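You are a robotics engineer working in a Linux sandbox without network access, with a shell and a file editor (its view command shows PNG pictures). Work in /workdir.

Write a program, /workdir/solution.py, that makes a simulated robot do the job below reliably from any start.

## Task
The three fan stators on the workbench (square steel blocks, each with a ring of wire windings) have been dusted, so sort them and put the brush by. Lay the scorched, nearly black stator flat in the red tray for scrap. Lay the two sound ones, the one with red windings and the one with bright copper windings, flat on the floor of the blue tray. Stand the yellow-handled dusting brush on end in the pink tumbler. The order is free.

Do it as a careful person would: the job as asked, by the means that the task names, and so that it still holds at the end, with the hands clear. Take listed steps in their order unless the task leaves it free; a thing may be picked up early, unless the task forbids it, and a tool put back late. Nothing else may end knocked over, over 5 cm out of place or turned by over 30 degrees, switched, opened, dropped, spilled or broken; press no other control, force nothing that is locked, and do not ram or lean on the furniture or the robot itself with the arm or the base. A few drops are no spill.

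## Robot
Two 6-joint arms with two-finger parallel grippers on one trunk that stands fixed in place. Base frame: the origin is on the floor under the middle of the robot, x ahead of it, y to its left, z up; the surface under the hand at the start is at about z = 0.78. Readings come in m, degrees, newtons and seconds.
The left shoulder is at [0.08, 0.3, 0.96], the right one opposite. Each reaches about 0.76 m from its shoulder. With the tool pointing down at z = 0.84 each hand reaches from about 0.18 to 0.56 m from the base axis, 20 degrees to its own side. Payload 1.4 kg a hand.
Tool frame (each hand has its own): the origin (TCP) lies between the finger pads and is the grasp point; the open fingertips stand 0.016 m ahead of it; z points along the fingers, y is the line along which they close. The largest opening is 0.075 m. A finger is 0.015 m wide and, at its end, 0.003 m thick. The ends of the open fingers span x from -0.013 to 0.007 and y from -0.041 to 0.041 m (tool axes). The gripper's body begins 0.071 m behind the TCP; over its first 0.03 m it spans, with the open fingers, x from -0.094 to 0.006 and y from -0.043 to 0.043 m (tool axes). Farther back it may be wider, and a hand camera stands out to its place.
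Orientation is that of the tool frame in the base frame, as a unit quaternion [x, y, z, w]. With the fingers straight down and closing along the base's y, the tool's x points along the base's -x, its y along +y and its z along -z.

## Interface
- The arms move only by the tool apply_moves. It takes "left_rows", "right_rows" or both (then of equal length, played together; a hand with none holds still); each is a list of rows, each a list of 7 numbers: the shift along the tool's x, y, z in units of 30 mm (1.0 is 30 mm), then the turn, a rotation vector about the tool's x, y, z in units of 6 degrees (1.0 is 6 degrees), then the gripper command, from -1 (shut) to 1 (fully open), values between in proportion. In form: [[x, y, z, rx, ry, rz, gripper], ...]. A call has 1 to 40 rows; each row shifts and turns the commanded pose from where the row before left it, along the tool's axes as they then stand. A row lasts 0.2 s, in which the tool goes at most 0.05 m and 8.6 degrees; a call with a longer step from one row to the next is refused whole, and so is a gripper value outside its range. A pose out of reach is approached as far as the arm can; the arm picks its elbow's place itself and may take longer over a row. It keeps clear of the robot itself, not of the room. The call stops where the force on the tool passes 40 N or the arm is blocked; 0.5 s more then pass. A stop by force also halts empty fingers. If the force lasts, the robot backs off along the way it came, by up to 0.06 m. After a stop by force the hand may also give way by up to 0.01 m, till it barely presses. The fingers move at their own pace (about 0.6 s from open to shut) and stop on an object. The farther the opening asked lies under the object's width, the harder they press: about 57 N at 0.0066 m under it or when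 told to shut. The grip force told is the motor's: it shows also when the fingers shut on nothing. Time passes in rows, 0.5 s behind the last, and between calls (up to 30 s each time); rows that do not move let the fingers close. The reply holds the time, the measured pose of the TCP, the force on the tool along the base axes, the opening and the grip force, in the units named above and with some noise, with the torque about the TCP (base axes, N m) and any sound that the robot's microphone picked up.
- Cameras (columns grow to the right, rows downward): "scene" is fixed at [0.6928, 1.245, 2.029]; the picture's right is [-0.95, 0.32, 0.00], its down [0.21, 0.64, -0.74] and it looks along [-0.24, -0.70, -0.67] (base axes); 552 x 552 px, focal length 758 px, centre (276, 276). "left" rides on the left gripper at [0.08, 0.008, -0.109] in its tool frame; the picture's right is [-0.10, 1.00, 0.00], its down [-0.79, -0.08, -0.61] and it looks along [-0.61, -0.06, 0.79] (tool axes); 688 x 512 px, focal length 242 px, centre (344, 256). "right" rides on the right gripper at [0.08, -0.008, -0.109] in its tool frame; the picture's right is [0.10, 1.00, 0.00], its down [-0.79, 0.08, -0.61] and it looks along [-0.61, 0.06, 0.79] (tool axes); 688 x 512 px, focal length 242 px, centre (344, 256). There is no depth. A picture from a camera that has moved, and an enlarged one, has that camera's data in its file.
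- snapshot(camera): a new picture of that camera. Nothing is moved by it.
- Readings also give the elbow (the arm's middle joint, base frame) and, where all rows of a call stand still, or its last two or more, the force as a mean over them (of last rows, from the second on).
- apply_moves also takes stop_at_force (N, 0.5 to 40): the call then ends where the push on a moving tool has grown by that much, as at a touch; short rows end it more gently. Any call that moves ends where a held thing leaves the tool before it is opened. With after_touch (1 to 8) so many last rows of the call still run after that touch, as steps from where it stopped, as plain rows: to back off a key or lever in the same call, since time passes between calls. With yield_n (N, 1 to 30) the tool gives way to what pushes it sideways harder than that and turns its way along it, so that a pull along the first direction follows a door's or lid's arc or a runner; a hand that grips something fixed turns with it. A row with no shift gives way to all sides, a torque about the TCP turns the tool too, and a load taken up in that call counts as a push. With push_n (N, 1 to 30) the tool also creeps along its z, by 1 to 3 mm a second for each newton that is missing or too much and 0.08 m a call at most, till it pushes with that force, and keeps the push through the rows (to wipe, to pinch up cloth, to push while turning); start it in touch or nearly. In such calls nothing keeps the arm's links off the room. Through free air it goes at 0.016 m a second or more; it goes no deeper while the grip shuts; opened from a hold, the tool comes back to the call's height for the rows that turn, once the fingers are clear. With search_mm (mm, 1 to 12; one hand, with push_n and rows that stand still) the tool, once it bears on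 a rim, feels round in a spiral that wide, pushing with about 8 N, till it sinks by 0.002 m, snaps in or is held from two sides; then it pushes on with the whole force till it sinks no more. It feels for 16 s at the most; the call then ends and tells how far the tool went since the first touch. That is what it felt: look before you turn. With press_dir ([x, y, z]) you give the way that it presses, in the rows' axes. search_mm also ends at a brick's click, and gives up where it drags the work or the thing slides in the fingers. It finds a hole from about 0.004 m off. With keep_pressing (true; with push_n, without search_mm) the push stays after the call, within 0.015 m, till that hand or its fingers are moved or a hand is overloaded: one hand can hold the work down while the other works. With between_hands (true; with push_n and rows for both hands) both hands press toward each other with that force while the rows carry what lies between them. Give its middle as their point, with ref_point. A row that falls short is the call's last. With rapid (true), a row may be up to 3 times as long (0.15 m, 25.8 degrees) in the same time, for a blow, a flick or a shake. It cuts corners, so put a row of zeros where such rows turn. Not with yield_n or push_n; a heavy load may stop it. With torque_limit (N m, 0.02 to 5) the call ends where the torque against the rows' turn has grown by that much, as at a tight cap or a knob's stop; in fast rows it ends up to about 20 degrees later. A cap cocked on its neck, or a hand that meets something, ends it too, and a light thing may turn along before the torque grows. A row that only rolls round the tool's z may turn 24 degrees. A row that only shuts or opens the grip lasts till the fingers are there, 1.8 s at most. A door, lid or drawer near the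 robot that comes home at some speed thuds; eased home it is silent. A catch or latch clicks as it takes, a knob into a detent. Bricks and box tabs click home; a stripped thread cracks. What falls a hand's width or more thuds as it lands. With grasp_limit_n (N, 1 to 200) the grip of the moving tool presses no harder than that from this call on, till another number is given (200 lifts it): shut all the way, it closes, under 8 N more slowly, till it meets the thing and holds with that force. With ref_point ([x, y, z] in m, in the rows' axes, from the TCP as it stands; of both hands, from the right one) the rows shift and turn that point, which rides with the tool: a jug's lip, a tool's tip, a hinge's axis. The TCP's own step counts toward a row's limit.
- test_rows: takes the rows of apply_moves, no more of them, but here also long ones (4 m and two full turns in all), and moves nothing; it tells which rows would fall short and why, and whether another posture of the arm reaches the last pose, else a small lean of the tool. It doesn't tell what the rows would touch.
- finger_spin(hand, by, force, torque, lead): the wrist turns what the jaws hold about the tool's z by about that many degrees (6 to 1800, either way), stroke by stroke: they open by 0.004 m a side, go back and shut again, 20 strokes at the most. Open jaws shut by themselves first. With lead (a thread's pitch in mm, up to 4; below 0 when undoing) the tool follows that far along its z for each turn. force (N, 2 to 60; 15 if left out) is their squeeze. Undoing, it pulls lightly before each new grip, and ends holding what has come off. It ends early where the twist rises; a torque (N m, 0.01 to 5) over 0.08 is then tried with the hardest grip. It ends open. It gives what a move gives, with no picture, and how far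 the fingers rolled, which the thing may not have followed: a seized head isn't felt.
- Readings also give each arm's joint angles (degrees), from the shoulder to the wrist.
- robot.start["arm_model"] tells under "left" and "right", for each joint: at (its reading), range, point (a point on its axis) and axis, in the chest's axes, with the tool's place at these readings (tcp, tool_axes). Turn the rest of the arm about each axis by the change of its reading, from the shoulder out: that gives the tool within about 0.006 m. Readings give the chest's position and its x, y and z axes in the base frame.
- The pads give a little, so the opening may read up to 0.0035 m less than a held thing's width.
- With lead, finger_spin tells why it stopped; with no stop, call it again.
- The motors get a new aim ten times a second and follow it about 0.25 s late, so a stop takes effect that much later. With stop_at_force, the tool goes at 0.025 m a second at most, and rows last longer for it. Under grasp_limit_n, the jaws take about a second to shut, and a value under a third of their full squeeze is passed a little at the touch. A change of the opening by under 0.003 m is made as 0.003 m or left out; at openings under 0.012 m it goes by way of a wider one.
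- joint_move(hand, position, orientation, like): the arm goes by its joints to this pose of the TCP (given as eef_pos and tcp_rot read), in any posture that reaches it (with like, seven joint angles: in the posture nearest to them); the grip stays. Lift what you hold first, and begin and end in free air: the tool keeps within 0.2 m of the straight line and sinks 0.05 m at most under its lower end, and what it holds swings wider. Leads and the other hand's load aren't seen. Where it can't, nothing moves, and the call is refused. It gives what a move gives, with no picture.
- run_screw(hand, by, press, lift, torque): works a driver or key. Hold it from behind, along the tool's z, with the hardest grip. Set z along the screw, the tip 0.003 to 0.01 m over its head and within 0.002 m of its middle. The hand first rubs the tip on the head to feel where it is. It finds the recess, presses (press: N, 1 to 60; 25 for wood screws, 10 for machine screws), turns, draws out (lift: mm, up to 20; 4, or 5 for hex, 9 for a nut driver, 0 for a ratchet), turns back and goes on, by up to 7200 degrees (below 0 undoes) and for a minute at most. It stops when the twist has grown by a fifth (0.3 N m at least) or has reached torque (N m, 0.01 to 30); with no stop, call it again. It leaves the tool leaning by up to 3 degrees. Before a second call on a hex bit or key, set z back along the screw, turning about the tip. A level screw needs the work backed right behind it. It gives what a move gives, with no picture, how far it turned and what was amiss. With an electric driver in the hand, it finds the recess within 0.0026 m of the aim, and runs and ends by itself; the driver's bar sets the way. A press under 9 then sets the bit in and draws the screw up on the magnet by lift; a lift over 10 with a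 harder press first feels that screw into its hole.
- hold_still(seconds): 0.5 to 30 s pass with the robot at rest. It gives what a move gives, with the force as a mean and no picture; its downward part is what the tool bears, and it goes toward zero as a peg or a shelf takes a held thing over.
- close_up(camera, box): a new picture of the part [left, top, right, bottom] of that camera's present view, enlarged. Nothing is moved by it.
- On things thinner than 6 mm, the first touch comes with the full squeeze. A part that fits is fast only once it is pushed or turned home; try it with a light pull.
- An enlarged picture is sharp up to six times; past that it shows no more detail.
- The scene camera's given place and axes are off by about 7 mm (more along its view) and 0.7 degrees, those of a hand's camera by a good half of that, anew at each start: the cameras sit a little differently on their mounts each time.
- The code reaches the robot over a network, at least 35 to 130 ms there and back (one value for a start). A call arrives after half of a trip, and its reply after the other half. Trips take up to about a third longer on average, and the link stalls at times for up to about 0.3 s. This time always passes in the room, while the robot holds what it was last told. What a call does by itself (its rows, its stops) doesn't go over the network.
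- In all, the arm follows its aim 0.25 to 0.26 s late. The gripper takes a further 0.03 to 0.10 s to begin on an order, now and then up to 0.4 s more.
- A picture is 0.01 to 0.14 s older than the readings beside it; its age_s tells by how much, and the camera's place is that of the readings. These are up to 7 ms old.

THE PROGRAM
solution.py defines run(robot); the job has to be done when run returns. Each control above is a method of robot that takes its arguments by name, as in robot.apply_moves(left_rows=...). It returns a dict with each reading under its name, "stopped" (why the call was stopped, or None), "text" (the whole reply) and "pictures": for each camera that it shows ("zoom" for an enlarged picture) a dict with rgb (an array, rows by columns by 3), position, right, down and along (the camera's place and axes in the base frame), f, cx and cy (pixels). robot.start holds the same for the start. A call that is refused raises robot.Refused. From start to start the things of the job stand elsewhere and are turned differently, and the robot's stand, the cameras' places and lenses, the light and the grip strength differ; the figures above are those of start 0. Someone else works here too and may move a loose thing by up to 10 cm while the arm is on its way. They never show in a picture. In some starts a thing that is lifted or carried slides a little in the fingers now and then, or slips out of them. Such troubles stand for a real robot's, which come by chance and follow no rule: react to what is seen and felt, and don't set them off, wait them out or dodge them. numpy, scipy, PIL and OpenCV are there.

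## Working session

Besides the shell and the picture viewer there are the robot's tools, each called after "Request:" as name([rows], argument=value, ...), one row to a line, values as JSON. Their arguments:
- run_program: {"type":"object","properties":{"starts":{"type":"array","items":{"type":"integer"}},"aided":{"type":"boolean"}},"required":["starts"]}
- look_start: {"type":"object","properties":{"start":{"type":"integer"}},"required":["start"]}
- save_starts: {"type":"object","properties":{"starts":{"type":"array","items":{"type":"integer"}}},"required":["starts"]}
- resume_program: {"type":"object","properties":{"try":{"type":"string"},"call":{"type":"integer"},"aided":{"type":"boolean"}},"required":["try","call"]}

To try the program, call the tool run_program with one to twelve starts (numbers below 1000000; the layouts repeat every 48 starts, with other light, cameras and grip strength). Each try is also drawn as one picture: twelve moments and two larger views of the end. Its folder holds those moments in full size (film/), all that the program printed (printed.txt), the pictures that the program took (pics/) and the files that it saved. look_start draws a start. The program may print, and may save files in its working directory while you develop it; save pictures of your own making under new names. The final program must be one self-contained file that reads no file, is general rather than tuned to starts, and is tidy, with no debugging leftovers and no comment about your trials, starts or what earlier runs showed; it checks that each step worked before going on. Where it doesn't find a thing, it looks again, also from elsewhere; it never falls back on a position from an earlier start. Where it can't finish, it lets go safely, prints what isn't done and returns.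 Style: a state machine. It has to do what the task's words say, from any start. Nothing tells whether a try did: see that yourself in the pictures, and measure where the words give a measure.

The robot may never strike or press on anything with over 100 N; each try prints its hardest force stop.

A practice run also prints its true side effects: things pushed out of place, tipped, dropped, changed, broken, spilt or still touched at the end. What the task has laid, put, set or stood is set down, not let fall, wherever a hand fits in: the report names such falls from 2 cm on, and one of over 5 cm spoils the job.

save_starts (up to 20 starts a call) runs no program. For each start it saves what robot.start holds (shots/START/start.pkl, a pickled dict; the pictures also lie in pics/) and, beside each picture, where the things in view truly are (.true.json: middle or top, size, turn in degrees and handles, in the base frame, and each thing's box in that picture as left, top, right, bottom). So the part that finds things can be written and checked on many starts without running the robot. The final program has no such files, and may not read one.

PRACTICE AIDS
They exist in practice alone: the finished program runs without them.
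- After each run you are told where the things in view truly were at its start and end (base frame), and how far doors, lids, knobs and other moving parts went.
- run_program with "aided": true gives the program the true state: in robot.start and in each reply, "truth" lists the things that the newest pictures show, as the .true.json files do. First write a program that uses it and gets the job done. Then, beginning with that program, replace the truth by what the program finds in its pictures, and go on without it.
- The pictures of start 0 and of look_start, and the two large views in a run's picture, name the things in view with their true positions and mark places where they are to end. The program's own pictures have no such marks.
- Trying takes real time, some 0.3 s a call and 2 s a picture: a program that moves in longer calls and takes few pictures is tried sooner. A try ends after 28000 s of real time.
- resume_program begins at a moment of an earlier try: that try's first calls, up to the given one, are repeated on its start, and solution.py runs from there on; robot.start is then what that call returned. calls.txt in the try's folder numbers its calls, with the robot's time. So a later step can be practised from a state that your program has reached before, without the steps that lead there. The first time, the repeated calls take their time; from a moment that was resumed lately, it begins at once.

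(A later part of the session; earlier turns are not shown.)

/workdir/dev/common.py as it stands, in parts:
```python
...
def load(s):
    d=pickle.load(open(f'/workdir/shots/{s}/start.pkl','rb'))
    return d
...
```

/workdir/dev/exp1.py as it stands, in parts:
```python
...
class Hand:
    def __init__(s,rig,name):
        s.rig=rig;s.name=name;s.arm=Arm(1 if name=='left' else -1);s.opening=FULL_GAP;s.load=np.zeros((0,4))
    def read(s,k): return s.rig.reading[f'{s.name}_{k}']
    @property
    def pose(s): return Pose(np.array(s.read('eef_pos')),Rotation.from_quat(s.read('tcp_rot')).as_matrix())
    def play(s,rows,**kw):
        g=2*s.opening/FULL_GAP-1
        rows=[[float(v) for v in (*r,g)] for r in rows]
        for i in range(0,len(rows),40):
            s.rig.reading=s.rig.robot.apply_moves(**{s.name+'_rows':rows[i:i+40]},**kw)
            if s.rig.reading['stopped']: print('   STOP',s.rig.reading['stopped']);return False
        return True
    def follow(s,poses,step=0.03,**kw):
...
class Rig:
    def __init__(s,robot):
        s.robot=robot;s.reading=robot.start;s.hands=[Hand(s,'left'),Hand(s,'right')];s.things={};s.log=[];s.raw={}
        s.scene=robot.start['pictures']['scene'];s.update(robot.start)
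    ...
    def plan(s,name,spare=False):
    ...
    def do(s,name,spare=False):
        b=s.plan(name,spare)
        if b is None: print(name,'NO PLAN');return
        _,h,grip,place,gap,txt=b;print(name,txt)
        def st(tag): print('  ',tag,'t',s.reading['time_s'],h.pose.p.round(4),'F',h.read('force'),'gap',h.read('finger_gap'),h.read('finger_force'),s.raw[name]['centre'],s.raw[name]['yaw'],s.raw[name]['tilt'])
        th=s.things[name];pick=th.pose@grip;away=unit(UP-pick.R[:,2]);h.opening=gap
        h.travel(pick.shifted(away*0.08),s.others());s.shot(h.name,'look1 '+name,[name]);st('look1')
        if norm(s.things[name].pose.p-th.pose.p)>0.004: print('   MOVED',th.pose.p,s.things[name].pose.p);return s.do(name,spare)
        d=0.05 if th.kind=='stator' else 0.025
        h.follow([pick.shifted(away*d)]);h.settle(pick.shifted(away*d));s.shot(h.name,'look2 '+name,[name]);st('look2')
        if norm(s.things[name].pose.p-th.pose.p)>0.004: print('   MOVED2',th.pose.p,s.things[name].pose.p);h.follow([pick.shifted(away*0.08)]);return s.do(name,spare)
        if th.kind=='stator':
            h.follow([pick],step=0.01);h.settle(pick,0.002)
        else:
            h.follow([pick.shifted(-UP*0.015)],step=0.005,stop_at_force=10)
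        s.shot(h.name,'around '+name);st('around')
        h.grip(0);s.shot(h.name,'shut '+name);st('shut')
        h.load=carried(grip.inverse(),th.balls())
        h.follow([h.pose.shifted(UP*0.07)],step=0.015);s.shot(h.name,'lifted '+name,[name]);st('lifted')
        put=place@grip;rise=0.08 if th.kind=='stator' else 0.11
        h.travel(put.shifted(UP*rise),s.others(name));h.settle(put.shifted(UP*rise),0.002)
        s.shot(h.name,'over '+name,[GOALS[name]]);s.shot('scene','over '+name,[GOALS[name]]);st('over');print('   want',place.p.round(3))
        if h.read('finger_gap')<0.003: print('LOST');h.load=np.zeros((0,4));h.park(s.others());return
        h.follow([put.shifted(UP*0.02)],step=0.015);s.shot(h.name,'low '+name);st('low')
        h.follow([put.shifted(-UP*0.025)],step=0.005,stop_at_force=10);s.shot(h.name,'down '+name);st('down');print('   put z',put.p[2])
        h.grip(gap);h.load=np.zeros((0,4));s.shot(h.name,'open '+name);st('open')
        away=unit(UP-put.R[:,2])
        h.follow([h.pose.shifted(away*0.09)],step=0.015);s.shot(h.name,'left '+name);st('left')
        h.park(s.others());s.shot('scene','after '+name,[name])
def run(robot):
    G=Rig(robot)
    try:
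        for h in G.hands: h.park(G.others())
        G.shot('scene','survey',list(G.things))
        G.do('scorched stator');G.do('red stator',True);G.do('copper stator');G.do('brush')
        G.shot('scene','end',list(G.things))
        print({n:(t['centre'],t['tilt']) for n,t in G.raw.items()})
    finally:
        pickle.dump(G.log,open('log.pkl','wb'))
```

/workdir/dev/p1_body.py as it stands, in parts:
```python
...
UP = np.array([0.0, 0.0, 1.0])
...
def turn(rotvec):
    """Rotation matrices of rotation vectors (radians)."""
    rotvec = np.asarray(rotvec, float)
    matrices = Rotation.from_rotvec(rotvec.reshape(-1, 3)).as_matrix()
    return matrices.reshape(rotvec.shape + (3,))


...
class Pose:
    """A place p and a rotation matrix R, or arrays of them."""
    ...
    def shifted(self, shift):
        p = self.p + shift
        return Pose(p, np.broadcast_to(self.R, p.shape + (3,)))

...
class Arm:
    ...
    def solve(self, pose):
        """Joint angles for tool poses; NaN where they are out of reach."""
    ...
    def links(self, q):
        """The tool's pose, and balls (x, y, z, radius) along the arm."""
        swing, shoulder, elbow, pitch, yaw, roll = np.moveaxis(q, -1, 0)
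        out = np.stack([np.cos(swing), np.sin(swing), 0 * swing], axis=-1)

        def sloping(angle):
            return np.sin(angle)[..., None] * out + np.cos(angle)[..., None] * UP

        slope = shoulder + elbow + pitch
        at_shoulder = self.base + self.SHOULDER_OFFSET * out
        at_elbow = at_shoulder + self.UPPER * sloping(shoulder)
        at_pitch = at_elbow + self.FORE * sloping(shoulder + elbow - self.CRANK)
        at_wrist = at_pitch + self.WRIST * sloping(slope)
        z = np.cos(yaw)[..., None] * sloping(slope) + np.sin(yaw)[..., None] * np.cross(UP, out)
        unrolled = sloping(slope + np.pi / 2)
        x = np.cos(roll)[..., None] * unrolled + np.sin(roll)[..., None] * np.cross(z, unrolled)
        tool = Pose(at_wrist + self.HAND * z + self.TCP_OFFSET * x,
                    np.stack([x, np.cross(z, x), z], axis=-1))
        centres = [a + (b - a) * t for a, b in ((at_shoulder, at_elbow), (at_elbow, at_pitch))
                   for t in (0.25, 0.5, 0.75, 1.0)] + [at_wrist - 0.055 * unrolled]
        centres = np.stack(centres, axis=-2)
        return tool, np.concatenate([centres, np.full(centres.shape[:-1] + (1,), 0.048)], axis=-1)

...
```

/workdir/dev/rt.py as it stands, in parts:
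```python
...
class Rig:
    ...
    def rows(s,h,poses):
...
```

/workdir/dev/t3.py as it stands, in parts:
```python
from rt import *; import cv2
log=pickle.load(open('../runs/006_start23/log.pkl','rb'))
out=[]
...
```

Request:
run_program(starts=[49], aided=true)

```text
start 49: the program ran to its end; ended at 182 s after 153 calls; force stops 1, the hardest at 40 N; side effects: red fan stator was let fall 5 cm into its place; picture: runs/007_start49/film.png
truly, at the start (base frame, m): scorched fan stator middle [0.337, 0.067, 0.802], turned -135.0 degrees; red tray top [0.388, 0.266, 0.783], turned -66.0 degrees; red fan stator middle [0.541, -0.166, 0.799], turned -50.0 degrees; blue tray top [0.348, -0.242, 0.783], turned 100.0 degrees; copper fan stator middle [0.572, 0.017, 0.804], turned 103.0 degrees; yellow dusting brush middle [0.328, -0.06, 0.785], turned 0.0 degrees; pink tumbler middle [0.553, 0.134, 0.829], turned 103.0 degrees; red tray middle [0.388, 0.266, 0.805], turned -66.0 degrees; blue tray middle [0.348, -0.242, 0.794], turned 100.0 degrees; stator bolt middle [0.517, 0.35, 0.783], turned -130.0 degrees; fan rotor middle [0.567, 0.251, 0.796], turned -70.0 degrees; fan regulator board middle [0.58, -0.375, 0.788], turned -86.0 degrees; fan capacitor middle [0.55, 0.54, 0.787], turned -30.0 degrees; hank of copper wire middle [0.715, -0.145, 0.786], turned -80.0 degrees; hank of burnt wire middle [0.745, -0.225, 0.786], turned -80.0 degrees; lead of the bench iron middle [0.725, -0.449, 0.786]
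truly, at the end (base frame, m): scorched fan stator middle [0.391, 0.267, 0.805], turned -66.0 degrees; red tray top [0.388, 0.266, 0.783], turned -66.0 degrees; red fan stator middle [0.476, -0.236, 0.81], turned -35.0 degrees; copper fan stator middle [0.343, -0.214, 0.806], turned -169.0 degrees; yellow dusting brush middle [0.548, 0.138, 0.858], turned 167.0 degrees; pink tumbler middle [0.56, 0.137, 0.829], turned 103.0 degrees; blue tray middle [0.348, -0.242, 0.794], turned 100.0 degrees; red tray middle [0.388, 0.266, 0.805], turned -66.0 degrees
truly, parts that move: bench scale tare button slides from 0 (shut) to 2 (open) mm: -0 at the start, -0 to -0 on the way, -0 at the end; test key slides from 0 (shut) to 2 (open) mm: -0 at the start, -0 to -0 on the way, -0 at the end; tester power key slides from 0 (shut) to 2 (open) mm: -0 at the start, -0 to -0 on the way, -0 at the end; bottom right small parts cabinet drawer slides from 0 (shut) to 125 (open) mm: 0 at the start, 0 to 0 on the way, 0 at the end
7 ] F [-0.8, -0.5, -4.9] gap 0.062 57.0 [0.347, -0.215, 0.889] -170.0 5
   want [ 0.343 -0.215  0.806]
   low t 123.8 [ 0.3427 -0.2127  0.8304] F [2.8, -1.3, -3.6] gap 0.062 57.3 [0.346, -0.213, 0.832] -170.0 5
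   STOP stopped in row 9 (right hand): the force on the tool changed by as much as was asked; the commanded pose now lies on the row's line, as far along as the tool got
   down t 126.2 [ 0.3434 -0.2128  0.8064] F [-0.1, -0.9, 0.9] gap 0.062 57.3 [0.346, -0.213, 0.809] -171.0 5
   put z 0.8065
   open t 127.3 [ 0.3434 -0.2127  0.8064] F [-0.9, -0.4, -0.4] gap 0.075 0.1 [0.343, -0.214, 0.806] -169.0 0
   left t 129.1 [ 0.3448 -0.2364  0.8862] F [-2.7, 2.7, -3.0] gap 0.075 0.1 [0.343, -0.214, 0.806] -169.0 0
   travel room -0.014
brush right H0.0 L0.0 room 0.026 0.019 slack 24 34 S0.037 B0.0
   travel room -0.025
   look1 t 143.5 [ 0.3707 -0.0652  0.8749] F [-6.5, -4.3, -0.9] gap 0.0549 0.0 [0.328, -0.06, 0.785] 0.0 0
   settled 3 [1.  0.6 1.4]
   look2 t 147.8 [ 0.364  -0.0606  0.8196] F [-1.8, -1.6, -0.3] gap 0.0549 0.1 [0.328, -0.06, 0.785] 0.0 0
   around t 150.1 [ 0.3683 -0.0587  0.7955] F [-3.3, -2.3, 5.6] gap 0.0549 0.2 [0.328, -0.06, 0.785] 0.0 0
   shut t 151.6 [ 0.3688 -0.0578  0.796 ] F [2.8, 2.0, 6.6] gap 0.0251 57.0 [0.328, -0.066, 0.785] -1.0 0
   lifted t 153.2 [ 0.3638 -0.0611  0.8445] F [0.3, 0.6, -1.9] gap 0.0248 57.3 [0.324, -0.07, 0.833] 1.0 1
   travel room -0.031
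   settled 1 [-0.5 -0.7 -1.6]
   over t 162.8 [0.5425 0.1347 1.0156] F [1.7, 1.5, 0.4] gap 0.0248 56.8 [0.572, 0.128, 0.956] 109.0 91
   want [0.553 0.134 0.867]
   low t 165.0 [0.5412 0.1359 0.9257] F [-1.9, -3.6, 2.3] gap 0.0248 57.3 [0.571, 0.128, 0.867] 106.0 91
   STOP stopped in row 6 (right hand): the force on the tool changed by as much as was asked; the commanded pose now lies on the row's line, as far along as the tool got
   down t 166.9 [0.5425 0.1368 0.9238] F [1.0, 0.3, -0.6] gap 0.0248 57.1 [0.573, 0.131, 0.865] 149.0 93
   put z 0.904
   open t 167.9 [0.5425 0.1367 0.9237] F [-0.7, -0.1, -0.1] gap 0.0549 0.1 [0.551, 0.139, 0.859] 161.0 112
   left t 170.0 [0.4798 0.1389 0.9799] F [3.0, 5.4, -1.8] gap 0.0549 0.0 [0.548, 0.138, 0.858] 167.0 114
   travel room -0.026
{'scorched stator': ([0.391, 0.267, 0.805], 0), 'red stator': ([0.476, -0.236, 0.81], 90), 'copper stator': ([0.343, -0.214, 0.806], 0), 'brush': ([0.548, 0.138, 0.858], 114), 'tumbler': ([0.56, 0.137, 0.829], 0), 'red tray': ([0.388, 0.266, 0.805], 0), 'blue tray': ([0.348, -0.242, 0.794], 0)}
```

```bash
cd /workdir; head -n 52 runs/007_start49/printed.txt | cut -c1-170
```

```text
   travel room -0.017
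   travel room -0.017
scorched stator left H0.0 L0.0 room 0.012 0.014 slack 30 31 
   travel room -0.017
   look1 t 28.5 [0.3345 0.0633 0.8883] F [-0.8, 1.5, 1.4] gap 0.075 0.0 [0.337, 0.067, 0.802] -135.0 0
   settled 0 [0.6 0.5 0.1]
   look2 t 29.6 [0.3364 0.0665 0.8519] F [-0.4, -2.1, 2.4] gap 0.075 0.1 [0.337, 0.067, 0.802] -135.0 0
   settled 0 [-0.1 -0.3 -1.3]
   around t 31.4 [0.3371 0.0673 0.8033] F [1.7, -0.9, 0.9] gap 0.075 0.0 [0.337, 0.067, 0.802] -135.0 0
   shut t 32.9 [0.3375 0.067  0.8029] F [0.7, -2.4, 2.0] gap 0.062 56.6 [0.337, 0.067, 0.802] -135.0 0
   lifted t 34.5 [0.33   0.0732 0.8522] F [-0.3, -0.5, -6.6] gap 0.062 56.9 [0.329, 0.073, 0.85] -135.0 3
   travel room -0.017
   settled 1 [0.6 1.  0.7]
   over t 41.8 [0.3874 0.265  0.8843] F [-3.5, 1.6, -5.7] gap 0.0617 56.3 [0.386, 0.265, 0.882] -66.0 4
   want [0.388 0.266 0.805]
   low t 43.5 [0.3935 0.2645 0.8293] F [0.1, -0.6, -3.1] gap 0.0617 56.6 [0.392, 0.264, 0.827] -66.0 5
   STOP stopped in row 8 (left hand): the force on the tool changed by as much as was asked; the commanded pose now lies on the row's line, as far along as the tool got
   down t 45.8 [0.3926 0.2646 0.8089] F [0.6, 0.8, -0.3] gap 0.0617 56.7 [0.392, 0.265, 0.807] -66.0 5
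   put z 0.805
   open t 47.3 [0.3926 0.2641 0.8089] F [-0.5, -0.1, -0.6] gap 0.0747 0.1 [0.391, 0.267, 0.805] -66.0 0
   left t 49.2 [0.3908 0.2646 0.8925] F [0.6, 0.1, -2.7] gap 0.0747 0.1 [0.391, 0.267, 0.805] -66.0 0
   travel room -0.015
red stator right H90.0 L10.0 room 0.008 0.011 slack 15 24 
   travel room -0.021
   look1 t 62.4 [ 0.5386 -0.1748  0.8817] F [-10.8, -2.7, -2.9] gap 0.075 0.0 [0.541, -0.166, 0.799] -50.0 0
   settled 3 [0.5 0.4 1.2]
   look2 t 66.9 [ 0.5372 -0.1692  0.8476] F [-1.0, -0.8, -2.7] gap 0.075 0.1 [0.541, -0.166, 0.799] -50.0 0
   settled 3 [-1.5 -0.6 -1.8]
   around t 71.8 [ 0.5425 -0.1654  0.8008] F [4.2, 0.5, 3.4] gap 0.075 0.1 [0.541, -0.166, 0.799] -50.0 0
   shut t 73.4 [ 0.5419 -0.1653  0.8005] F [0.9, -0.1, 3.1] gap 0.0601 57.4 [0.544, -0.17, 0.799] -50.0 0
   lifted t 75.0 [ 0.5345 -0.1688  0.8451] F [-5.6, -1.4, -3.1] gap 0.0598 55.9 [0.536, -0.172, 0.838] -50.0 4
   travel room -0.022
   STOP stopped in row 5 (right hand): the held thing left the tool; the commanded pose is now the measured one
   settled 2 [-0.9  1.6 -0.4]
   over t 80.0 [ 0.3561 -0.2842  0.8824] F [3.9, 1.6, -0.2] gap 0.0 44.1 [0.476, -0.236, 0.81] -35.0 90
   want [ 0.355 -0.283  0.802]
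LOST
   travel room -0.014
copper stator right H270.0 L35.0 room 0.013 0.016 slack 24 22 
   travel room -0.03
   look1 t 98.0 [0.5526 0.0073 0.8838] F [-9.0, -6.9, -1.7] gap 0.0747 0.1 [0.572, 0.017, 0.804] 103.0 0
   settled 3 [ 1.   1.1 -3. ]
   look2 t 102.2 [0.5564 0.0125 0.8547] F [-8.9, -6.6, -1.1] gap 0.0747 0.1 [0.572, 0.017, 0.804] 103.0 0
   settled 3 [-0.9 -2.3 -3.3]
   around t 107.3 [0.5729 0.0193 0.8073] F [3.0, 5.1, 6.2] gap 0.0747 0.5 [0.572, 0.017, 0.804] 103.0 0
   shut t 108.9 [0.5733 0.0192 0.8071] F [-0.4, 1.9, 5.3] gap 0.062 56.9 [0.575, 0.011, 0.804] 104.0 0
   lifted t 110.5 [0.5627 0.0044 0.8378] F [-11.4, -7.8, -4.8] gap 0.062 57.2 [0.564, -0.004, 0.833] 103.0 5
   travel room -0.021
   STOP stopped in row 22 (right hand): the force on the tool passed its limit at 40 N (the readings are from after the stop); the commanded pose is now the measured one
   settled 3 [-1.6 -0.2 -0.5]
   over t 122.0 [ 0.3448 -0.2147  0.887 ] F [-0.8, -0.5, -4.9] gap 0.062 57.0 [0.347, -0.215, 0.889] -170.0 5
   want [ 0.343 -0.215  0.806]
```

View /workdir/runs/007_start49/film.png

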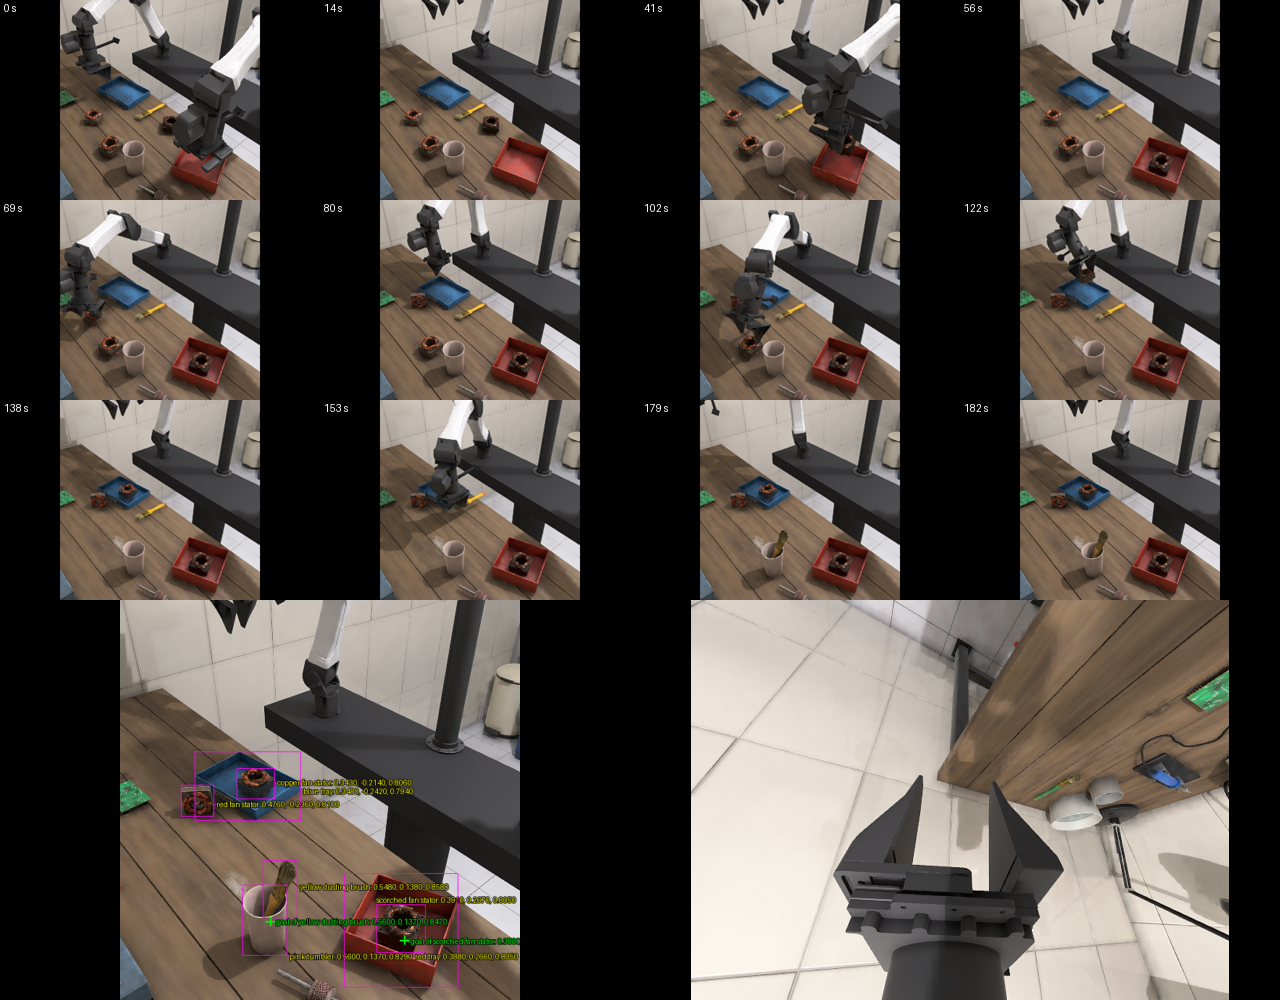

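```bash
cd /workdir/dev; cat > show.py <<'E'
import sys,pickle,cv2,numpy as np
def sheet(ims,cols,path,w=460):
    out=[]
    for tag,im in ims:
        h=int(w*512/688);s=min(w/im.shape[1],h/im.shape[0]);a=cv2.resize(im,None,fx=s,fy=s,interpolation=cv2.INTER_AREA)
        c=np.zeros((h,w,3),np.uint8);c[:a.shape[0],:a.shape[1]]=a[:h,:w];cv2.putText(c,tag,(4,14),0,0.5,(0,255,0),1);out.append(c)
    while len(out)%cols: out.append(out[0]*0)
    cv2.imwrite(path,np.vstack([np.hstack(out[i:i+cols]) for i in range(0,len(out),cols)])[...,::-1])
if __name__=='__main__':
    log=pickle.load(open(sys.argv[1]+'/log.pkl','rb'))
    sel=[(e['tag'],e['cam']['rgb']) for e in log if any(k in e['tag'] for k in sys.argv[2:]) and e['camera']!='scene']
    sheet(sel,4,'/workdir/view/a.png',400)
E
python3 show.py ../runs/007_start49 "look1 cop" "look2 cop" "shut cop" "over cop" "look2 sc" "over sc" "down sc" "over red" "look1 br" "look2 br" "around br" "lifted br" "over br" "low br" "open br" "left br"
```

```text
(no output)
```

View /workdir/view/a.png

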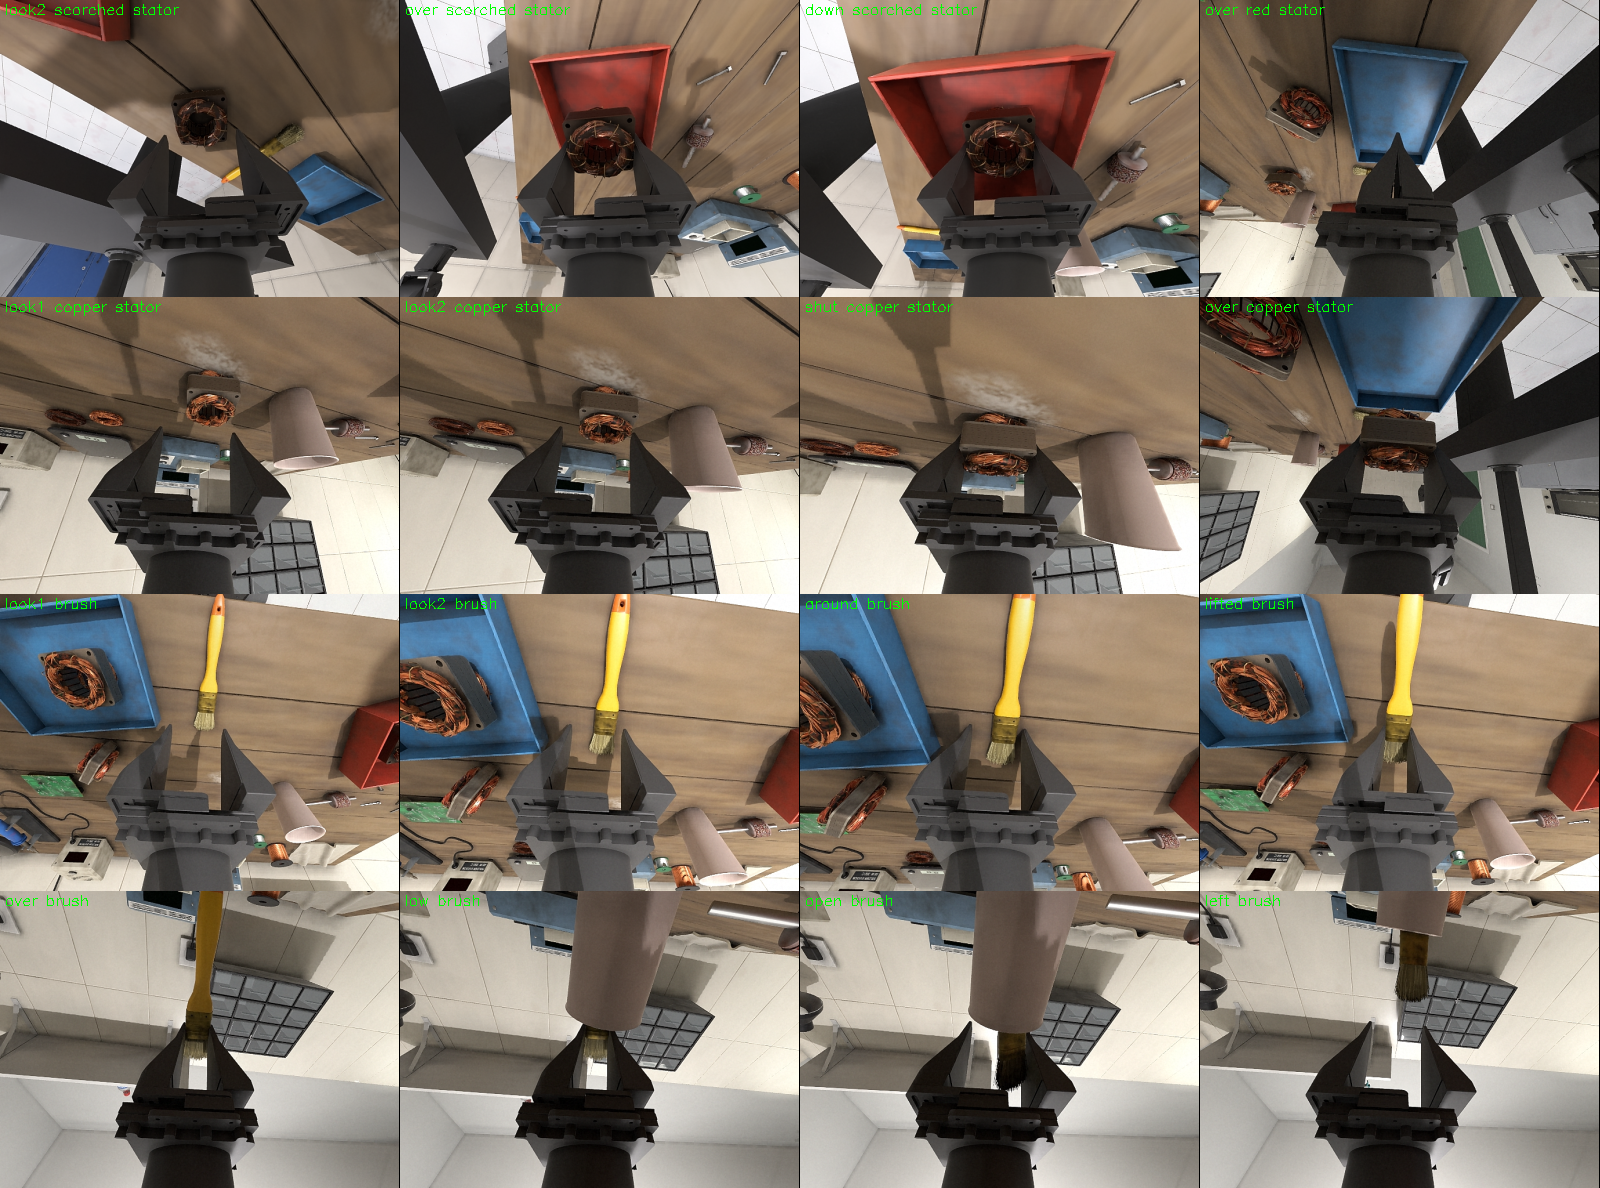

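```bash
cd /workdir/dev; python3 - <<'E'
s=open('p1_body.py').read()
s=s.replace("""        centres = [a + (b - a) * t for a, b in ((at_shoulder, at_elbow), (at_elbow, at_pitch))
                   for t in (0.25, 0.5, 0.75, 1.0)] + [at_wrist - 0.055 * unrolled]
""","""        centres = [at_elbow + (at_pitch - at_elbow) * t for t in np.linspace(0, 1, 5)]
        centres += [0.3 * at_shoulder + 0.7 * at_elbow, at_wrist - 0.055 * unrolled]
""")
open('p1_body.py','w').write(s)
s=open('exp1.py').read()
s=s.replace("s.load=np.zeros((0,4))\n    def read","s.load=np.zeros((0,4));s.cmd=s.pose\n    def read")
s=s.replace("""            if s.rig.reading['stopped']: print('   STOP',s.rig.reading['stopped']);return False
""","""            trace=[]
            for r in rows[i:i+40]: s.cmd=s.cmd@Pose(np.array(r[:3])*0.03,turn(np.radians(np.array(r[3:6])*6)));trace.append(s.arm.solve(s.cmd))
            st=s.rig.reading['stopped']
            s.rig.moves.append(dict(hand=s.name,trace=trace,q=s.arm.solve(s.pose),load=len(s.load),stopped=st,force=s.read('force')))
            if st: s.cmd=s.pose;print('   STOP',st[:90]);return False
""")
s=s.replace("s.log=[];s.raw={}","s.log=[];s.raw={};s.moves=[]")
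s=s.replace("pickle.dump(G.log,open('log.pkl','wb'))","pickle.dump(G.log,open('log.pkl','wb'));pickle.dump(G.moves,open('moves.pkl','wb'));print('.'*1500)")
s=s.replace("h.follow([h.pose.shifted(UP*0.07)],step=0.015);s.shot","h.follow([h.pose.shifted(UP*0.09)],step=0.015);s.shot")
s=s.replace("b=s.plan(name,spare)\n","b=s.plan(name,spare)\n        if s.raw[name]['tilt']>20: return\n")
s=s.replace("print('.'*1500)","print(' '*1600)")
open('exp1.py','w').write(s)
E
```

```text
(no output)
```

Request:
run_program(starts=[48,58,71,75,84,89], aided=true)

```text
start 48: the program ran to its end; ended at 154 s after 148 calls; force stops 0; side effects: stator b copper was dropped, not set down; copper fan stator was let fall 7 cm into its place; picture: runs/008_start48/film.png
truly, at the start (base frame, m): scorched fan stator middle [0.282, 0.1, 0.802], turned 95.0 degrees; red tray top [0.392, 0.32, 0.783], turned -19.0 degrees; red fan stator middle [0.474, -0.136, 0.799], turned 117.0 degrees; blue tray top [0.333, -0.278, 0.783], turned -178.0 degrees; copper fan stator middle [0.516, -0.028, 0.804], turned -141.0 degrees; yellow dusting brush middle [0.388, -0.1, 0.785], turned -86.0 degrees; pink tumbler middle [0.496, 0.123, 0.829], turned -73.0 degrees; red tray middle [0.392, 0.32, 0.805], turned -19.0 degrees; blue tray middle [0.333, -0.278, 0.794], turned -178.0 degrees; stator bolt middle [0.517, 0.35, 0.783], turned -130.0 degrees; fan rotor middle [0.567, 0.251, 0.796], turned -70.0 degrees; fan regulator board middle [0.58, -0.375, 0.788], turned -86.0 degrees; stator bolt middle [0.585, 0.383, 0.783], turned -60.0 degrees; stator bolt middle [0.563, 0.447, 0.783], turned 20.0 degrees; stator bolt middle [0.599, 0.475, 0.783], turned -15.0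 degrees; fan capacitor middle [0.55, 0.54, 0.787], turned -30.0 degrees
truly, at the end (base frame, m): scorched fan stator middle [0.396, 0.327, 0.805], turned -109.0 degrees; red tray top [0.392, 0.32, 0.783], turned -19.0 degrees; red fan stator middle [0.378, -0.277, 0.802], turned 6.0 degrees; blue tray top [0.333, -0.278, 0.783], turned -178.0 degrees; copper fan stator middle [0.443, -0.062, 0.804], turned -129.0 degrees; yellow dusting brush middle [0.505, 0.143, 0.86], turned 110.0 degrees; pink tumbler middle [0.505, 0.134, 0.829], turned -72.0 degrees; red tray middle [0.392, 0.32, 0.805], turned -19.0 degrees; blue tray middle [0.333, -0.278, 0.794], turned -178.0 degrees
truly, parts that move: bench scale tare button slides from 0 (shut) to 2 (open) mm: -0 at the start, -0 to -0 on the way, -0 at the end; test key slides from 0 (shut) to 2 (open) mm: -0 at the start, -0 to -0 on the way, -0 at the end; tester power key slides from 0 (shut) to 2 (open) mm: -0 at the start, -0 to -0 on the way, -0 at the end
 1 [-0.6  0.2 -0.2]
   over t 136.1 [0.4856 0.1228 1.0142] F [-1.1, -2.1, -0.6] gap 0.0248 57.0 [0.496, 0.118, 0.977] 97.0 91
   want [0.496 0.123 0.867]
   low t 138.5 [0.4836 0.122  0.9241] F [0.5, 0.7, 1.6] gap 0.0248 57.0 [0.494, 0.116, 0.886] 92.0 90
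   down t 141.3 [0.4863 0.1262 0.9003] F [-2.4, -5.0, 6.4] gap 0.0248 57.2 [0.499, 0.122, 0.864] 149.0 93
   put z 0.904
   open t 142.4 [0.4856 0.1252 0.8893] F [-1.2, 0.2, 3.3] gap 0.0548 0.1 [0.486, 0.129, 0.861] 152.0 106
   left t 144.6 [0.4233 0.1264 0.9318] F [2.3, 4.7, -2.9] gap 0.0548 0.0 [0.505, 0.143, 0.86] 110.0 95
   travel room 0.05
{'scorched stator': ([0.396, 0.327, 0.805], 0), 'red stator': ([0.378, -0.277, 0.802], 0), 'copper stator': ([0.443, -0.062, 0.804], 0), 'brush': ([0.505, 0.143, 0.86], 95), 'tumbler': ([0.505, 0.134, 0.829], 0), 'red tray': ([0.392, 0.32, 0.805], 0), 'blue tray': ([0.333, -0.278, 0.794], 0)}

start 58: the program ran to its end; ended at 150 s after 152 calls; force stops 0; side effects: none; picture: runs/008_start58/film.png
truly, at the start (base frame, m): scorched fan stator middle [0.228, -0.199, 0.802], turned 53.0 degrees; red tray top [0.43, -0.136, 0.783], turned -140.0 degrees; red fan stator middle [0.243, -0.425, 0.799], turned -28.0 degrees; copper fan stator middle [0.385, -0.425, 0.804], turned 93.0 degrees; yellow dusting brush middle [0.201, -0.283, 0.785], turned -41.0 degrees; pink tumbler middle [0.353, -0.268, 0.829], turned -166.0 degrees; red tray middle [0.43, -0.136, 0.805], turned -140.0 degrees; blue tray middle [0.002, -0.497, 0.794], turned 30.0 degrees; hank of copper wire middle [0.403, -0.608, 0.786], turned -125.0 degrees; fan rotor middle [0.578, -0.223, 0.796], turned -115.0 degrees; fan regulator board middle [0.145, -0.675, 0.788], turned -131.0 degrees; test key middle [0.537, -0.568, 0.832], slid to -0.0 (shut 0.0, open 0.002); hank of burnt wire middle [0.368, -0.686, 0.786], turned -125.0 degrees; stator bolt middle [0.613, -0.118, 0.783], turned -175.0 degrees; tester power key middle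 [0.573, -0.604, 0.832], slid to -0.0 (shut 0.0, open 0.002)
truly, at the end (base frame, m): scorched fan stator middle [0.433, -0.134, 0.805], turned 35.0 degrees; red tray top [0.43, -0.136, 0.783], turned -140.0 degrees; red fan stator middle [-0.019, -0.52, 0.802], turned -155.0 degrees; copper fan stator middle [0.055, -0.49, 0.806], turned 25.0 degrees; yellow dusting brush middle [0.358, -0.27, 0.858], turned 146.0 degrees; pink tumbler middle [0.366, -0.28, 0.829], turned -173.0 degrees; fan regulator board middle [0.145, -0.675, 0.788], turned -131.0 degrees; blue tray middle [0.002, -0.497, 0.794], turned 30.0 degrees; hank of copper wire middle [0.403, -0.608, 0.786], turned -125.0 degrees; hank of burnt wire middle [0.368, -0.686, 0.786], turned -125.0 degrees; lead of the bench iron middle [0.195, -0.83, 0.786]; bench scale tare button middle [0.395, -0.756, 0.799], slid to -0.0 (shut 0.0, open 0.002); test key middle [0.537, -0.568, 0.832], slid to -0.0 (shut 0.0, open 0.002); station power key middle [0.339, -0.905, 0.87], slid to -0.0 (shut 0.0, open 0.002); blue soldering iron middle [0.178, -0.949, 0.822], turned -45.0 degrees
truly, parts that move: test key slides from 0 (shut) to 2 (open) mm: -0 at the start, -0 to -0 on the way, -0 at the end; tester power key slides from 0 (shut) to 2 (open) mm: -0 at the start, -0 to -0 on the way, -0 at the end; bench scale tare button slides from 0 (shut) to 2 (open) mm: -0 at the start, -0 to -0 on the way, -0 at the end; station power key slides from 0 (shut) to 2 (open) mm: -0 at the start, -0 to -0 on the way, -0 at the end
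135.7 [ 0.3454 -0.259   1.0151] F [-0.2, 0.0, 1.7] gap 0.0251 57.1 [0.362, -0.268, 0.976] 175.0 94
   want [ 0.353 -0.268  0.867]
   low t 137.9 [ 0.3462 -0.2589  0.9249] F [-1.4, -2.4, 1.5] gap 0.0251 57.6 [0.365, -0.269, 0.886] 171.0 96
   down t 140.6 [ 0.3545 -0.2614  0.8985] F [-0.9, 0.3, 6.5] gap 0.0251 56.9 [0.376, -0.274, 0.863] 168.0 100
   put z 0.904
   open t 141.6 [ 0.351  -0.2619  0.8906] F [-1.0, -0.8, 5.8] gap 0.0549 0.2 [0.36, -0.269, 0.86] 164.0 114
   left t 143.5 [ 0.3092 -0.2275  0.9524] F [-0.5, -6.3, 0.0] gap 0.0549 0.2 [0.358, -0.27, 0.858] 146.0 114
   travel room 0.039
{'scorched stator': ([0.433, -0.134, 0.805], 0), 'red stator': ([-0.019, -0.52, 0.802], 0), 'copper stator': ([0.055, -0.49, 0.806], 0), 'brush': ([0.358, -0.27, 0.858], 114), 'tumbler': ([0.366, -0.28, 0.829], 0), 'red tray': ([0.43, -0.136, 0.805], 0), 'blue tray': ([0.002, -0.497, 0.794], 0)}

start 71: the program crashed; ended at 143 s after 139 calls; force stops 0; side effects: none; picture: runs/008_start71/film.png
truly, at the start (base frame, m): scorched fan stator middle [0.464, 0.141, 0.802], turned 148.0 degrees; red tray top [0.474, 0.342, 0.783], turned -122.0 degrees; red fan stator middle [0.588, -0.132, 0.799], turned -69.0 degrees; blue tray top [0.435, -0.209, 0.783], turned -88.0 degrees; copper fan stator middle [0.678, -0.04, 0.804], turned -85.0 degrees; yellow dusting brush middle [0.506, 0.005, 0.785], turned -41.0 degrees; pink tumbler middle [0.657, 0.081, 0.829], turned 65.0 degrees; red tray middle [0.474, 0.342, 0.805], turned -122.0 degrees; blue tray middle [0.435, -0.209, 0.794], turned -88.0 degrees; stator bolt middle [0.617, 0.4, 0.783], turned -130.0 degrees; fan rotor middle [0.667, 0.301, 0.796], turned -70.0 degrees; fan regulator board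 middle [0.68, -0.325, 0.788], turned -86.0 degrees; stator bolt middle [0.685, 0.433, 0.783], turned -60.0 degrees; fan capacitor middle [0.65, 0.59, 0.787], turned -30.0 degrees; lead of the bench iron middle [0.825, -0.399, 0.786]
truly, at the end (base frame, m): scorched fan stator middle [0.475, 0.344, 0.805], turned -30.0 degrees; red tray top [0.474, 0.342, 0.783], turned -122.0 degrees; red fan stator middle [0.439, -0.251, 0.802], turned 1.0 degrees; copper fan stator middle [0.441, -0.178, 0.806], turned -147.0 degrees; yellow dusting brush middle [0.506, 0.005, 0.785], turned -41.0 degrees; pink tumbler middle [0.657, 0.081, 0.829], turned 65.0 degrees; blue tray middle [0.436, -0.209, 0.794], turned -88.0 degrees; hank of copper wire middle [0.815, -0.095, 0.786], turned -80.0 degrees; fan regulator board middle [0.68, -0.325, 0.788], turned -86.0 degrees; test key middle [0.882, 0.028, 0.832], slid to -0.0 (shut 0.0, open 0.002); hank of burnt wire middle [0.845, -0.175, 0.786], turned -80.0 degrees; fan rotor middle [0.667, 0.301, 0.796], turned -70.0 degrees; red tray middle [0.474, 0.342, 0.805], turned -122.0 degrees; tester power key middle [0.932, 0.028, 0.832], slid to -0.0 (shut 0.0, open 0.002)
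truly, parts that move: test key slides from 0 (shut) to 2 (open) mm: -0 at the start, -0 to -0 on the way, -0 at the end; tester power key slides from 0 (shut) to 2 (open) mm: -0 at the start, -0 to -0 on the way, -0 at the end; bench scale tare button slides from 0 (shut) to 2 (open) mm: -0 at the start, -0 to -0 on the way, -0 at the end
                                                                                                                                                                                                                                                                                                                                                                                                                                                                                                                                                                                                                                                                                                                                                                                                                                                                                                                                                                                                                                                                                                                                                                                                                                                                                                                                                                                                                                                                                                                                                                                      
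Traceback (most recent call last):
  File "/workdir/dev/exp1.py", line 152, in run
    G.do('scorched stator');G.do('red stator',True);G.do('copper stator');G.do('brush')
                                                                          ~~~~^^^^^^^^^
  File "/workdir/dev/exp1.py", line 138, in do
    h.travel(put.shifted(UP*rise),s.others(name));h.settle(put.shifted(UP*rise),0.002)
    ~~~~~~~~^^^^^^^^^^^^^^^^^^^^^^^^^^^^^^^^^^^^^
  File "/workdir/dev/exp1.py", line 59, in travel
    nodes=[q0,*best,q1];qs=np.concatenate([np.linspace(a,b,int(np.abs(b-a).max()/0.09)+2)[1:] for a,b in zip(nodes,nodes[1:])])
                                                           ~~~^^^^^^^^^^^^^^^^^^^^^^^^
ValueError: cannot convert float NaN to integer

start 75: the program ran to its end; ended at 119 s after 136 calls; force stops 0; side effects: none; picture: runs/008_start75/film.png
truly, at the start (base frame, m): scorched fan stator middle [0.442, 0.059, 0.802], turned 122.0 degrees; red tray top [0.431, 0.249, 0.783], turned -18.0 degrees; red fan stator middle [0.564, -0.166, 0.799], turned 102.0 degrees; blue tray top [0.444, -0.341, 0.783], turned 38.0 degrees; copper fan stator middle [0.643, -0.071, 0.804], turned 156.0 degrees; yellow dusting brush middle [0.523, -0.006, 0.785], turned -89.0 degrees; pink tumbler middle [0.613, 0.081, 0.829], turned -131.0 degrees; red tray middle [0.431, 0.249, 0.805], turned -18.0 degrees; blue tray middle [0.444, -0.341, 0.794], turned 38.0 degrees; stator bolt middle [0.617, 0.35, 0.783], turned -130.0 degrees; fan rotor middle [0.667, 0.251, 0.796], turned -70.0 degrees; fan regulator board middle [0.68, -0.375, 0.788], turned -86.0 degrees; fan capacitor middle [0.65, 0.54, 0.787], turned -30.0 degrees
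truly, at the end (base frame, m): scorched fan stator middle [0.434, 0.248, 0.805], turned 160.0 degrees; red tray top [0.431, 0.249, 0.783], turned -18.0 degrees; red fan stator middle [0.48, -0.313, 0.802], turned 128.0 degrees; blue tray top [0.444, -0.341, 0.783], turned 38.0 degrees; copper fan stator middle [0.424, -0.374, 0.806], turned 127.0 degrees; yellow dusting brush middle [0.553, 0.048, 0.785], turned -91.0 degrees; pink tumbler middle [0.613, 0.081, 0.829], turned -131.0 degrees; red tray middle [0.431, 0.249, 0.805], turned -18.0 degrees; blue tray middle [0.444, -0.341, 0.794], turned 38.0 degrees; hank of copper wire middle [0.815, -0.145, 0.786], turned -80.0 degrees; fan rotor middle [0.667, 0.251, 0.796], turned -70.0 degrees; test key middle [0.882, -0.022, 0.832], slid to -0.0 (shut 0.0, open 0.002); fan regulator board middle [0.68, -0.375, 0.788], turned -86.0 degrees; hank of burnt wire middle [0.845, -0.225, 0.786], turned -80.0 degrees; tester power key middle [0.932, -0.022, 0.832], slid to -0.0 (shut 0.0, open 0.002); stator bolt middle [0.617, 0.35, 0.783], turned -130.0 degrees
truly, parts that move: test key slides from 0 (shut) to 2 (open) mm: -0 at the start, -0 to -0 on the way, -0 at the end; bench scale tare button slides from 0 (shut) to 2 (open) mm: -0 at the start, -0 to -0 on the way, -0 at the end; tester power key slides from 0 (shut) to 2 (open) mm: -0 at the start, -0 to -0 on the way, -0 at the end
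692  0.8138] F [0.0, -0.6, -1.0] gap 0.0749 0.0 [0.424, -0.374, 0.806] 127.0 0
   left t 101.8 [ 0.3959 -0.3914  0.8911] F [0.2, 1.2, -3.2] gap 0.0749 0.1 [0.424, -0.374, 0.806] 127.0 0
   travel room 0.053
brush right H0.0 L-5.0 room 0.025 0.018 slack 6 41 S0.037 B0.0
   travel room 0.07
   look1 t 113.0 [ 0.5303 -0.0559  0.8787] F [-10.6, -3.7, -1.3] gap 0.0547 0.0 [0.523, -0.006, 0.785] -89.0 0
   settled 3 [ 0.8 -0.5  3.5]
   look2 t 117.2 [ 0.5229 -0.0436  0.8175] F [3.9, 0.6, -0.1] gap 0.0547 0.2 [0.553, 0.048, 0.785] -91.0 0
   MOVED2 [ 0.523 -0.006  0.785] [0.553 0.048 0.785]
brush NO PLAN
{'scorched stator': ([0.434, 0.248, 0.805], 0), 'red stator': ([0.48, -0.313, 0.802], 0), 'copper stator': ([0.424, -0.374, 0.806], 0), 'brush': ([0.553, 0.048, 0.785], 0), 'tumbler': ([0.613, 0.081, 0.829], 0), 'red tray': ([0.431, 0.249, 0.805], 0), 'blue tray': ([0.444, -0.341, 0.794], 0)}

start 84: the program ran to its end; ended at 153 s after 149 calls; force stops 0; side effects: scorched fan stator was let fall 4 cm into its place; picture: runs/008_start84/film.png
truly, at the start (base frame, m): scorched fan stator middle [0.334, 0.072, 0.802], turned -120.0 degrees; red tray top [0.403, 0.404, 0.783], turned 4.0 degrees; red fan stator middle [0.615, -0.089, 0.799], turned 178.0 degrees; blue tray top [0.425, -0.204, 0.783], turned 58.0 degrees; copper fan stator middle [0.586, 0.017, 0.804], turned -15.0 degrees; yellow dusting brush middle [0.49, 0.028, 0.785], turned 87.0 degrees; pink tumbler middle [0.564, 0.171, 0.829], turned 132.0 degrees; red tray middle [0.403, 0.404, 0.805], turned 4.0 degrees; blue tray middle [0.425, -0.204, 0.794], turned 58.0 degrees; stator bolt middle [0.567, 0.4, 0.783], turned -130.0 degrees; fan rotor middle [0.617, 0.301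, 0.796], turned -70.0 degrees; fan regulator board middle [0.63, -0.325, 0.788], turned -86.0 degrees; fan capacitor middle [0.6, 0.59, 0.787], turned -30.0 degrees; lead of the bench iron middle [0.775, -0.399, 0.786]; hank of burnt wire middle [0.795, -0.175, 0.786], turned -80.0 degrees; hank of copper wire middle [0.765, -0.095, 0.786], turned -80.0 degrees
truly, at the end (base frame, m): scorched fan stator middle [0.321, 0.063, 0.802], turned -119.0 degrees; red tray top [0.403, 0.404, 0.783], turned 4.0 degrees; red fan stator middle [0.407, -0.237, 0.802], turned -127.0 degrees; copper fan stator middle [0.463, -0.159, 0.806], turned -35.0 degrees; yellow dusting brush middle [0.538, 0.225, 0.785], turned 66.0 degrees; pink tumbler middle [0.599, 0.107, 0.829], turned 134.0 degrees; red tray middle [0.403, 0.404, 0.805], turned 4.0 degrees
truly, parts that move: test key slides from 0 (shut) to 2 (open) mm: -0 at the start, -0 to -0 on the way, -0 at the end; tester power key slides from 0 (shut) to 2 (open) mm: -0 at the start, -0 to -0 on the way, -0 at the end; bench scale tare button slides from 0 (shut) to 2 (open) mm: -0 at the start, -0 to -0 on the way, -0 at the end
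 [-0.1  0.4 -0.9]
   over t 139.6 [0.5613 0.1812 1.0149] F [0.6, -0.2, 1.7] gap 0.0249 52.4 [0.565, 0.169, 0.969] -29.0 89
   want [0.564 0.171 0.867]
   low t 141.8 [0.5596 0.1836 0.9215] F [2.0, 0.4, 2.3] gap 0.0249 52.5 [0.563, 0.172, 0.875] -15.0 89
   down t 144.2 [0.5639 0.1812 0.9045] F [-0.7, 0.7, 6.0] gap 0.0249 51.5 [0.57, 0.169, 0.86] 129.0 93
   put z 0.904
   open t 145.2 [0.5622 0.1838 0.8844] F [0.1, 0.1, 2.1] gap 0.0549 0.1 [0.555, 0.197, 0.853] 120.0 116
   left t 147.2 [0.5478 0.2233 0.942 ] F [0.1, -0.5, -2.4] gap 0.0549 0.1 [0.538, 0.225, 0.785] 66.0 180
   travel room 0.069
{'scorched stator': ([0.321, 0.063, 0.802], 0), 'red stator': ([0.407, -0.237, 0.802], 0), 'copper stator': ([0.463, -0.159, 0.806], 0), 'brush': ([0.538, 0.225, 0.785], 180), 'tumbler': ([0.599, 0.107, 0.829], 0), 'red tray': ([0.403, 0.404, 0.805], 0), 'blue tray': ([0.425, -0.204, 0.794], 0)}

start 89: the program ran to its end; ended at 147 s after 156 calls; force stops 0; side effects: none; picture: runs/008_start89/film.png
truly, at the start (base frame, m): scorched fan stator middle [0.396, 0.094, 0.802], turned 58.0 degrees; red tray top [0.446, 0.358, 0.783], turned 32.0 degrees; red fan stator middle [0.665, -0.194, 0.799], turned 113.0 degrees; blue tray top [0.431, -0.37, 0.783], turned 16.0 degrees; copper fan stator middle [0.628, 0.032, 0.804], turned 61.0 degrees; yellow dusting brush middle [0.505, -0.056, 0.785], turned 8.0 degrees; pink tumbler middle [0.623, 0.136, 0.829], turned 112.0 degrees; red tray middle [0.446, 0.358, 0.805], turned 32.0 degrees; blue tray middle [0.431, -0.37, 0.794], turned 16.0 degrees; stator bolt middle [0.617, 0.35, 0.783], turned -130.0 degrees; fan rotor middle [0.667, 0.251, 0.796], turned -70.0 degrees; fan regulator board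 middle [0.68, -0.375, 0.788], turned -86.0 degrees; fan capacitor middle [0.65, 0.54, 0.787], turned -30.0 degrees
truly, at the end (base frame, m): scorched fan stator middle [0.445, 0.359, 0.805], turned 122.0 degrees; red tray top [0.446, 0.358, 0.783], turned 32.0 degrees; red fan stator middle [0.485, -0.358, 0.802], turned 106.0 degrees; blue tray top [0.432, -0.37, 0.783], turned 16.0 degrees; copper fan stator middle [0.423, -0.382, 0.806], turned 4.0 degrees; yellow dusting brush middle [0.646, 0.149, 0.863], turned 58.0 degrees; pink tumbler middle [0.629, 0.14, 0.829], turned 109.0 degrees; blue tray middle [0.432, -0.37, 0.794], turned 16.0 degrees; red tray middle [0.446, 0.358, 0.805], turned 32.0 degrees
truly, parts that move: bench scale tare button slides from 0 (shut) to 2 (open) mm: -0 at the start, -0 to -0 on the way, -0 at the end; test key slides from 0 (shut) to 2 (open) mm: -0 at the start, -0 to -0 on the way, -0 at the end; tester power key slides from 0 (shut) to 2 (open) mm: -0 at the start, -0 to -0 on the way, -0 at the end; station power key slides from 0 (shut) to 2 (open) mm: -0 at the start, -0 to -0 on the way, -0 at the end
31, 0.954] 46.0 80
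   want [0.623 0.136 0.867]
   low t 134.3 [0.6192 0.1347 0.9234] F [-6.9, -6.0, 4.1] gap 0.025 49.9 [0.644, 0.134, 0.864] 44.0 81
   STOP stopped in row 5 (right hand): the force on the tool changed by as much as was asked; the 
   down t 136.1 [0.6193 0.1351 0.926 ] F [2.5, 3.0, -0.3] gap 0.025 50.3 [0.646, 0.136, 0.866] 46.0 84
   put z 0.9051708226539988
   open t 137.2 [0.6193 0.1352 0.9261] F [2.2, 2.3, -1.2] gap 0.055 0.1 [0.646, 0.149, 0.863] 58.0 77
   left t 139.1 [0.5608 0.101  0.9716] F [6.9, 4.3, -3.9] gap 0.055 0.1 [0.646, 0.149, 0.863] 58.0 77
   travel room 0.061
{'scorched stator': ([0.445, 0.359, 0.805], 0), 'red stator': ([0.485, -0.358, 0.802], 0), 'copper stator': ([0.423, -0.382, 0.806], 0), 'brush': ([0.646, 0.149, 0.863], 77), 'tumbler': ([0.629, 0.14, 0.829], 0), 'red tray': ([0.446, 0.358, 0.805], 0), 'blue tray': ([0.432, -0.37, 0.794], 0)}
```

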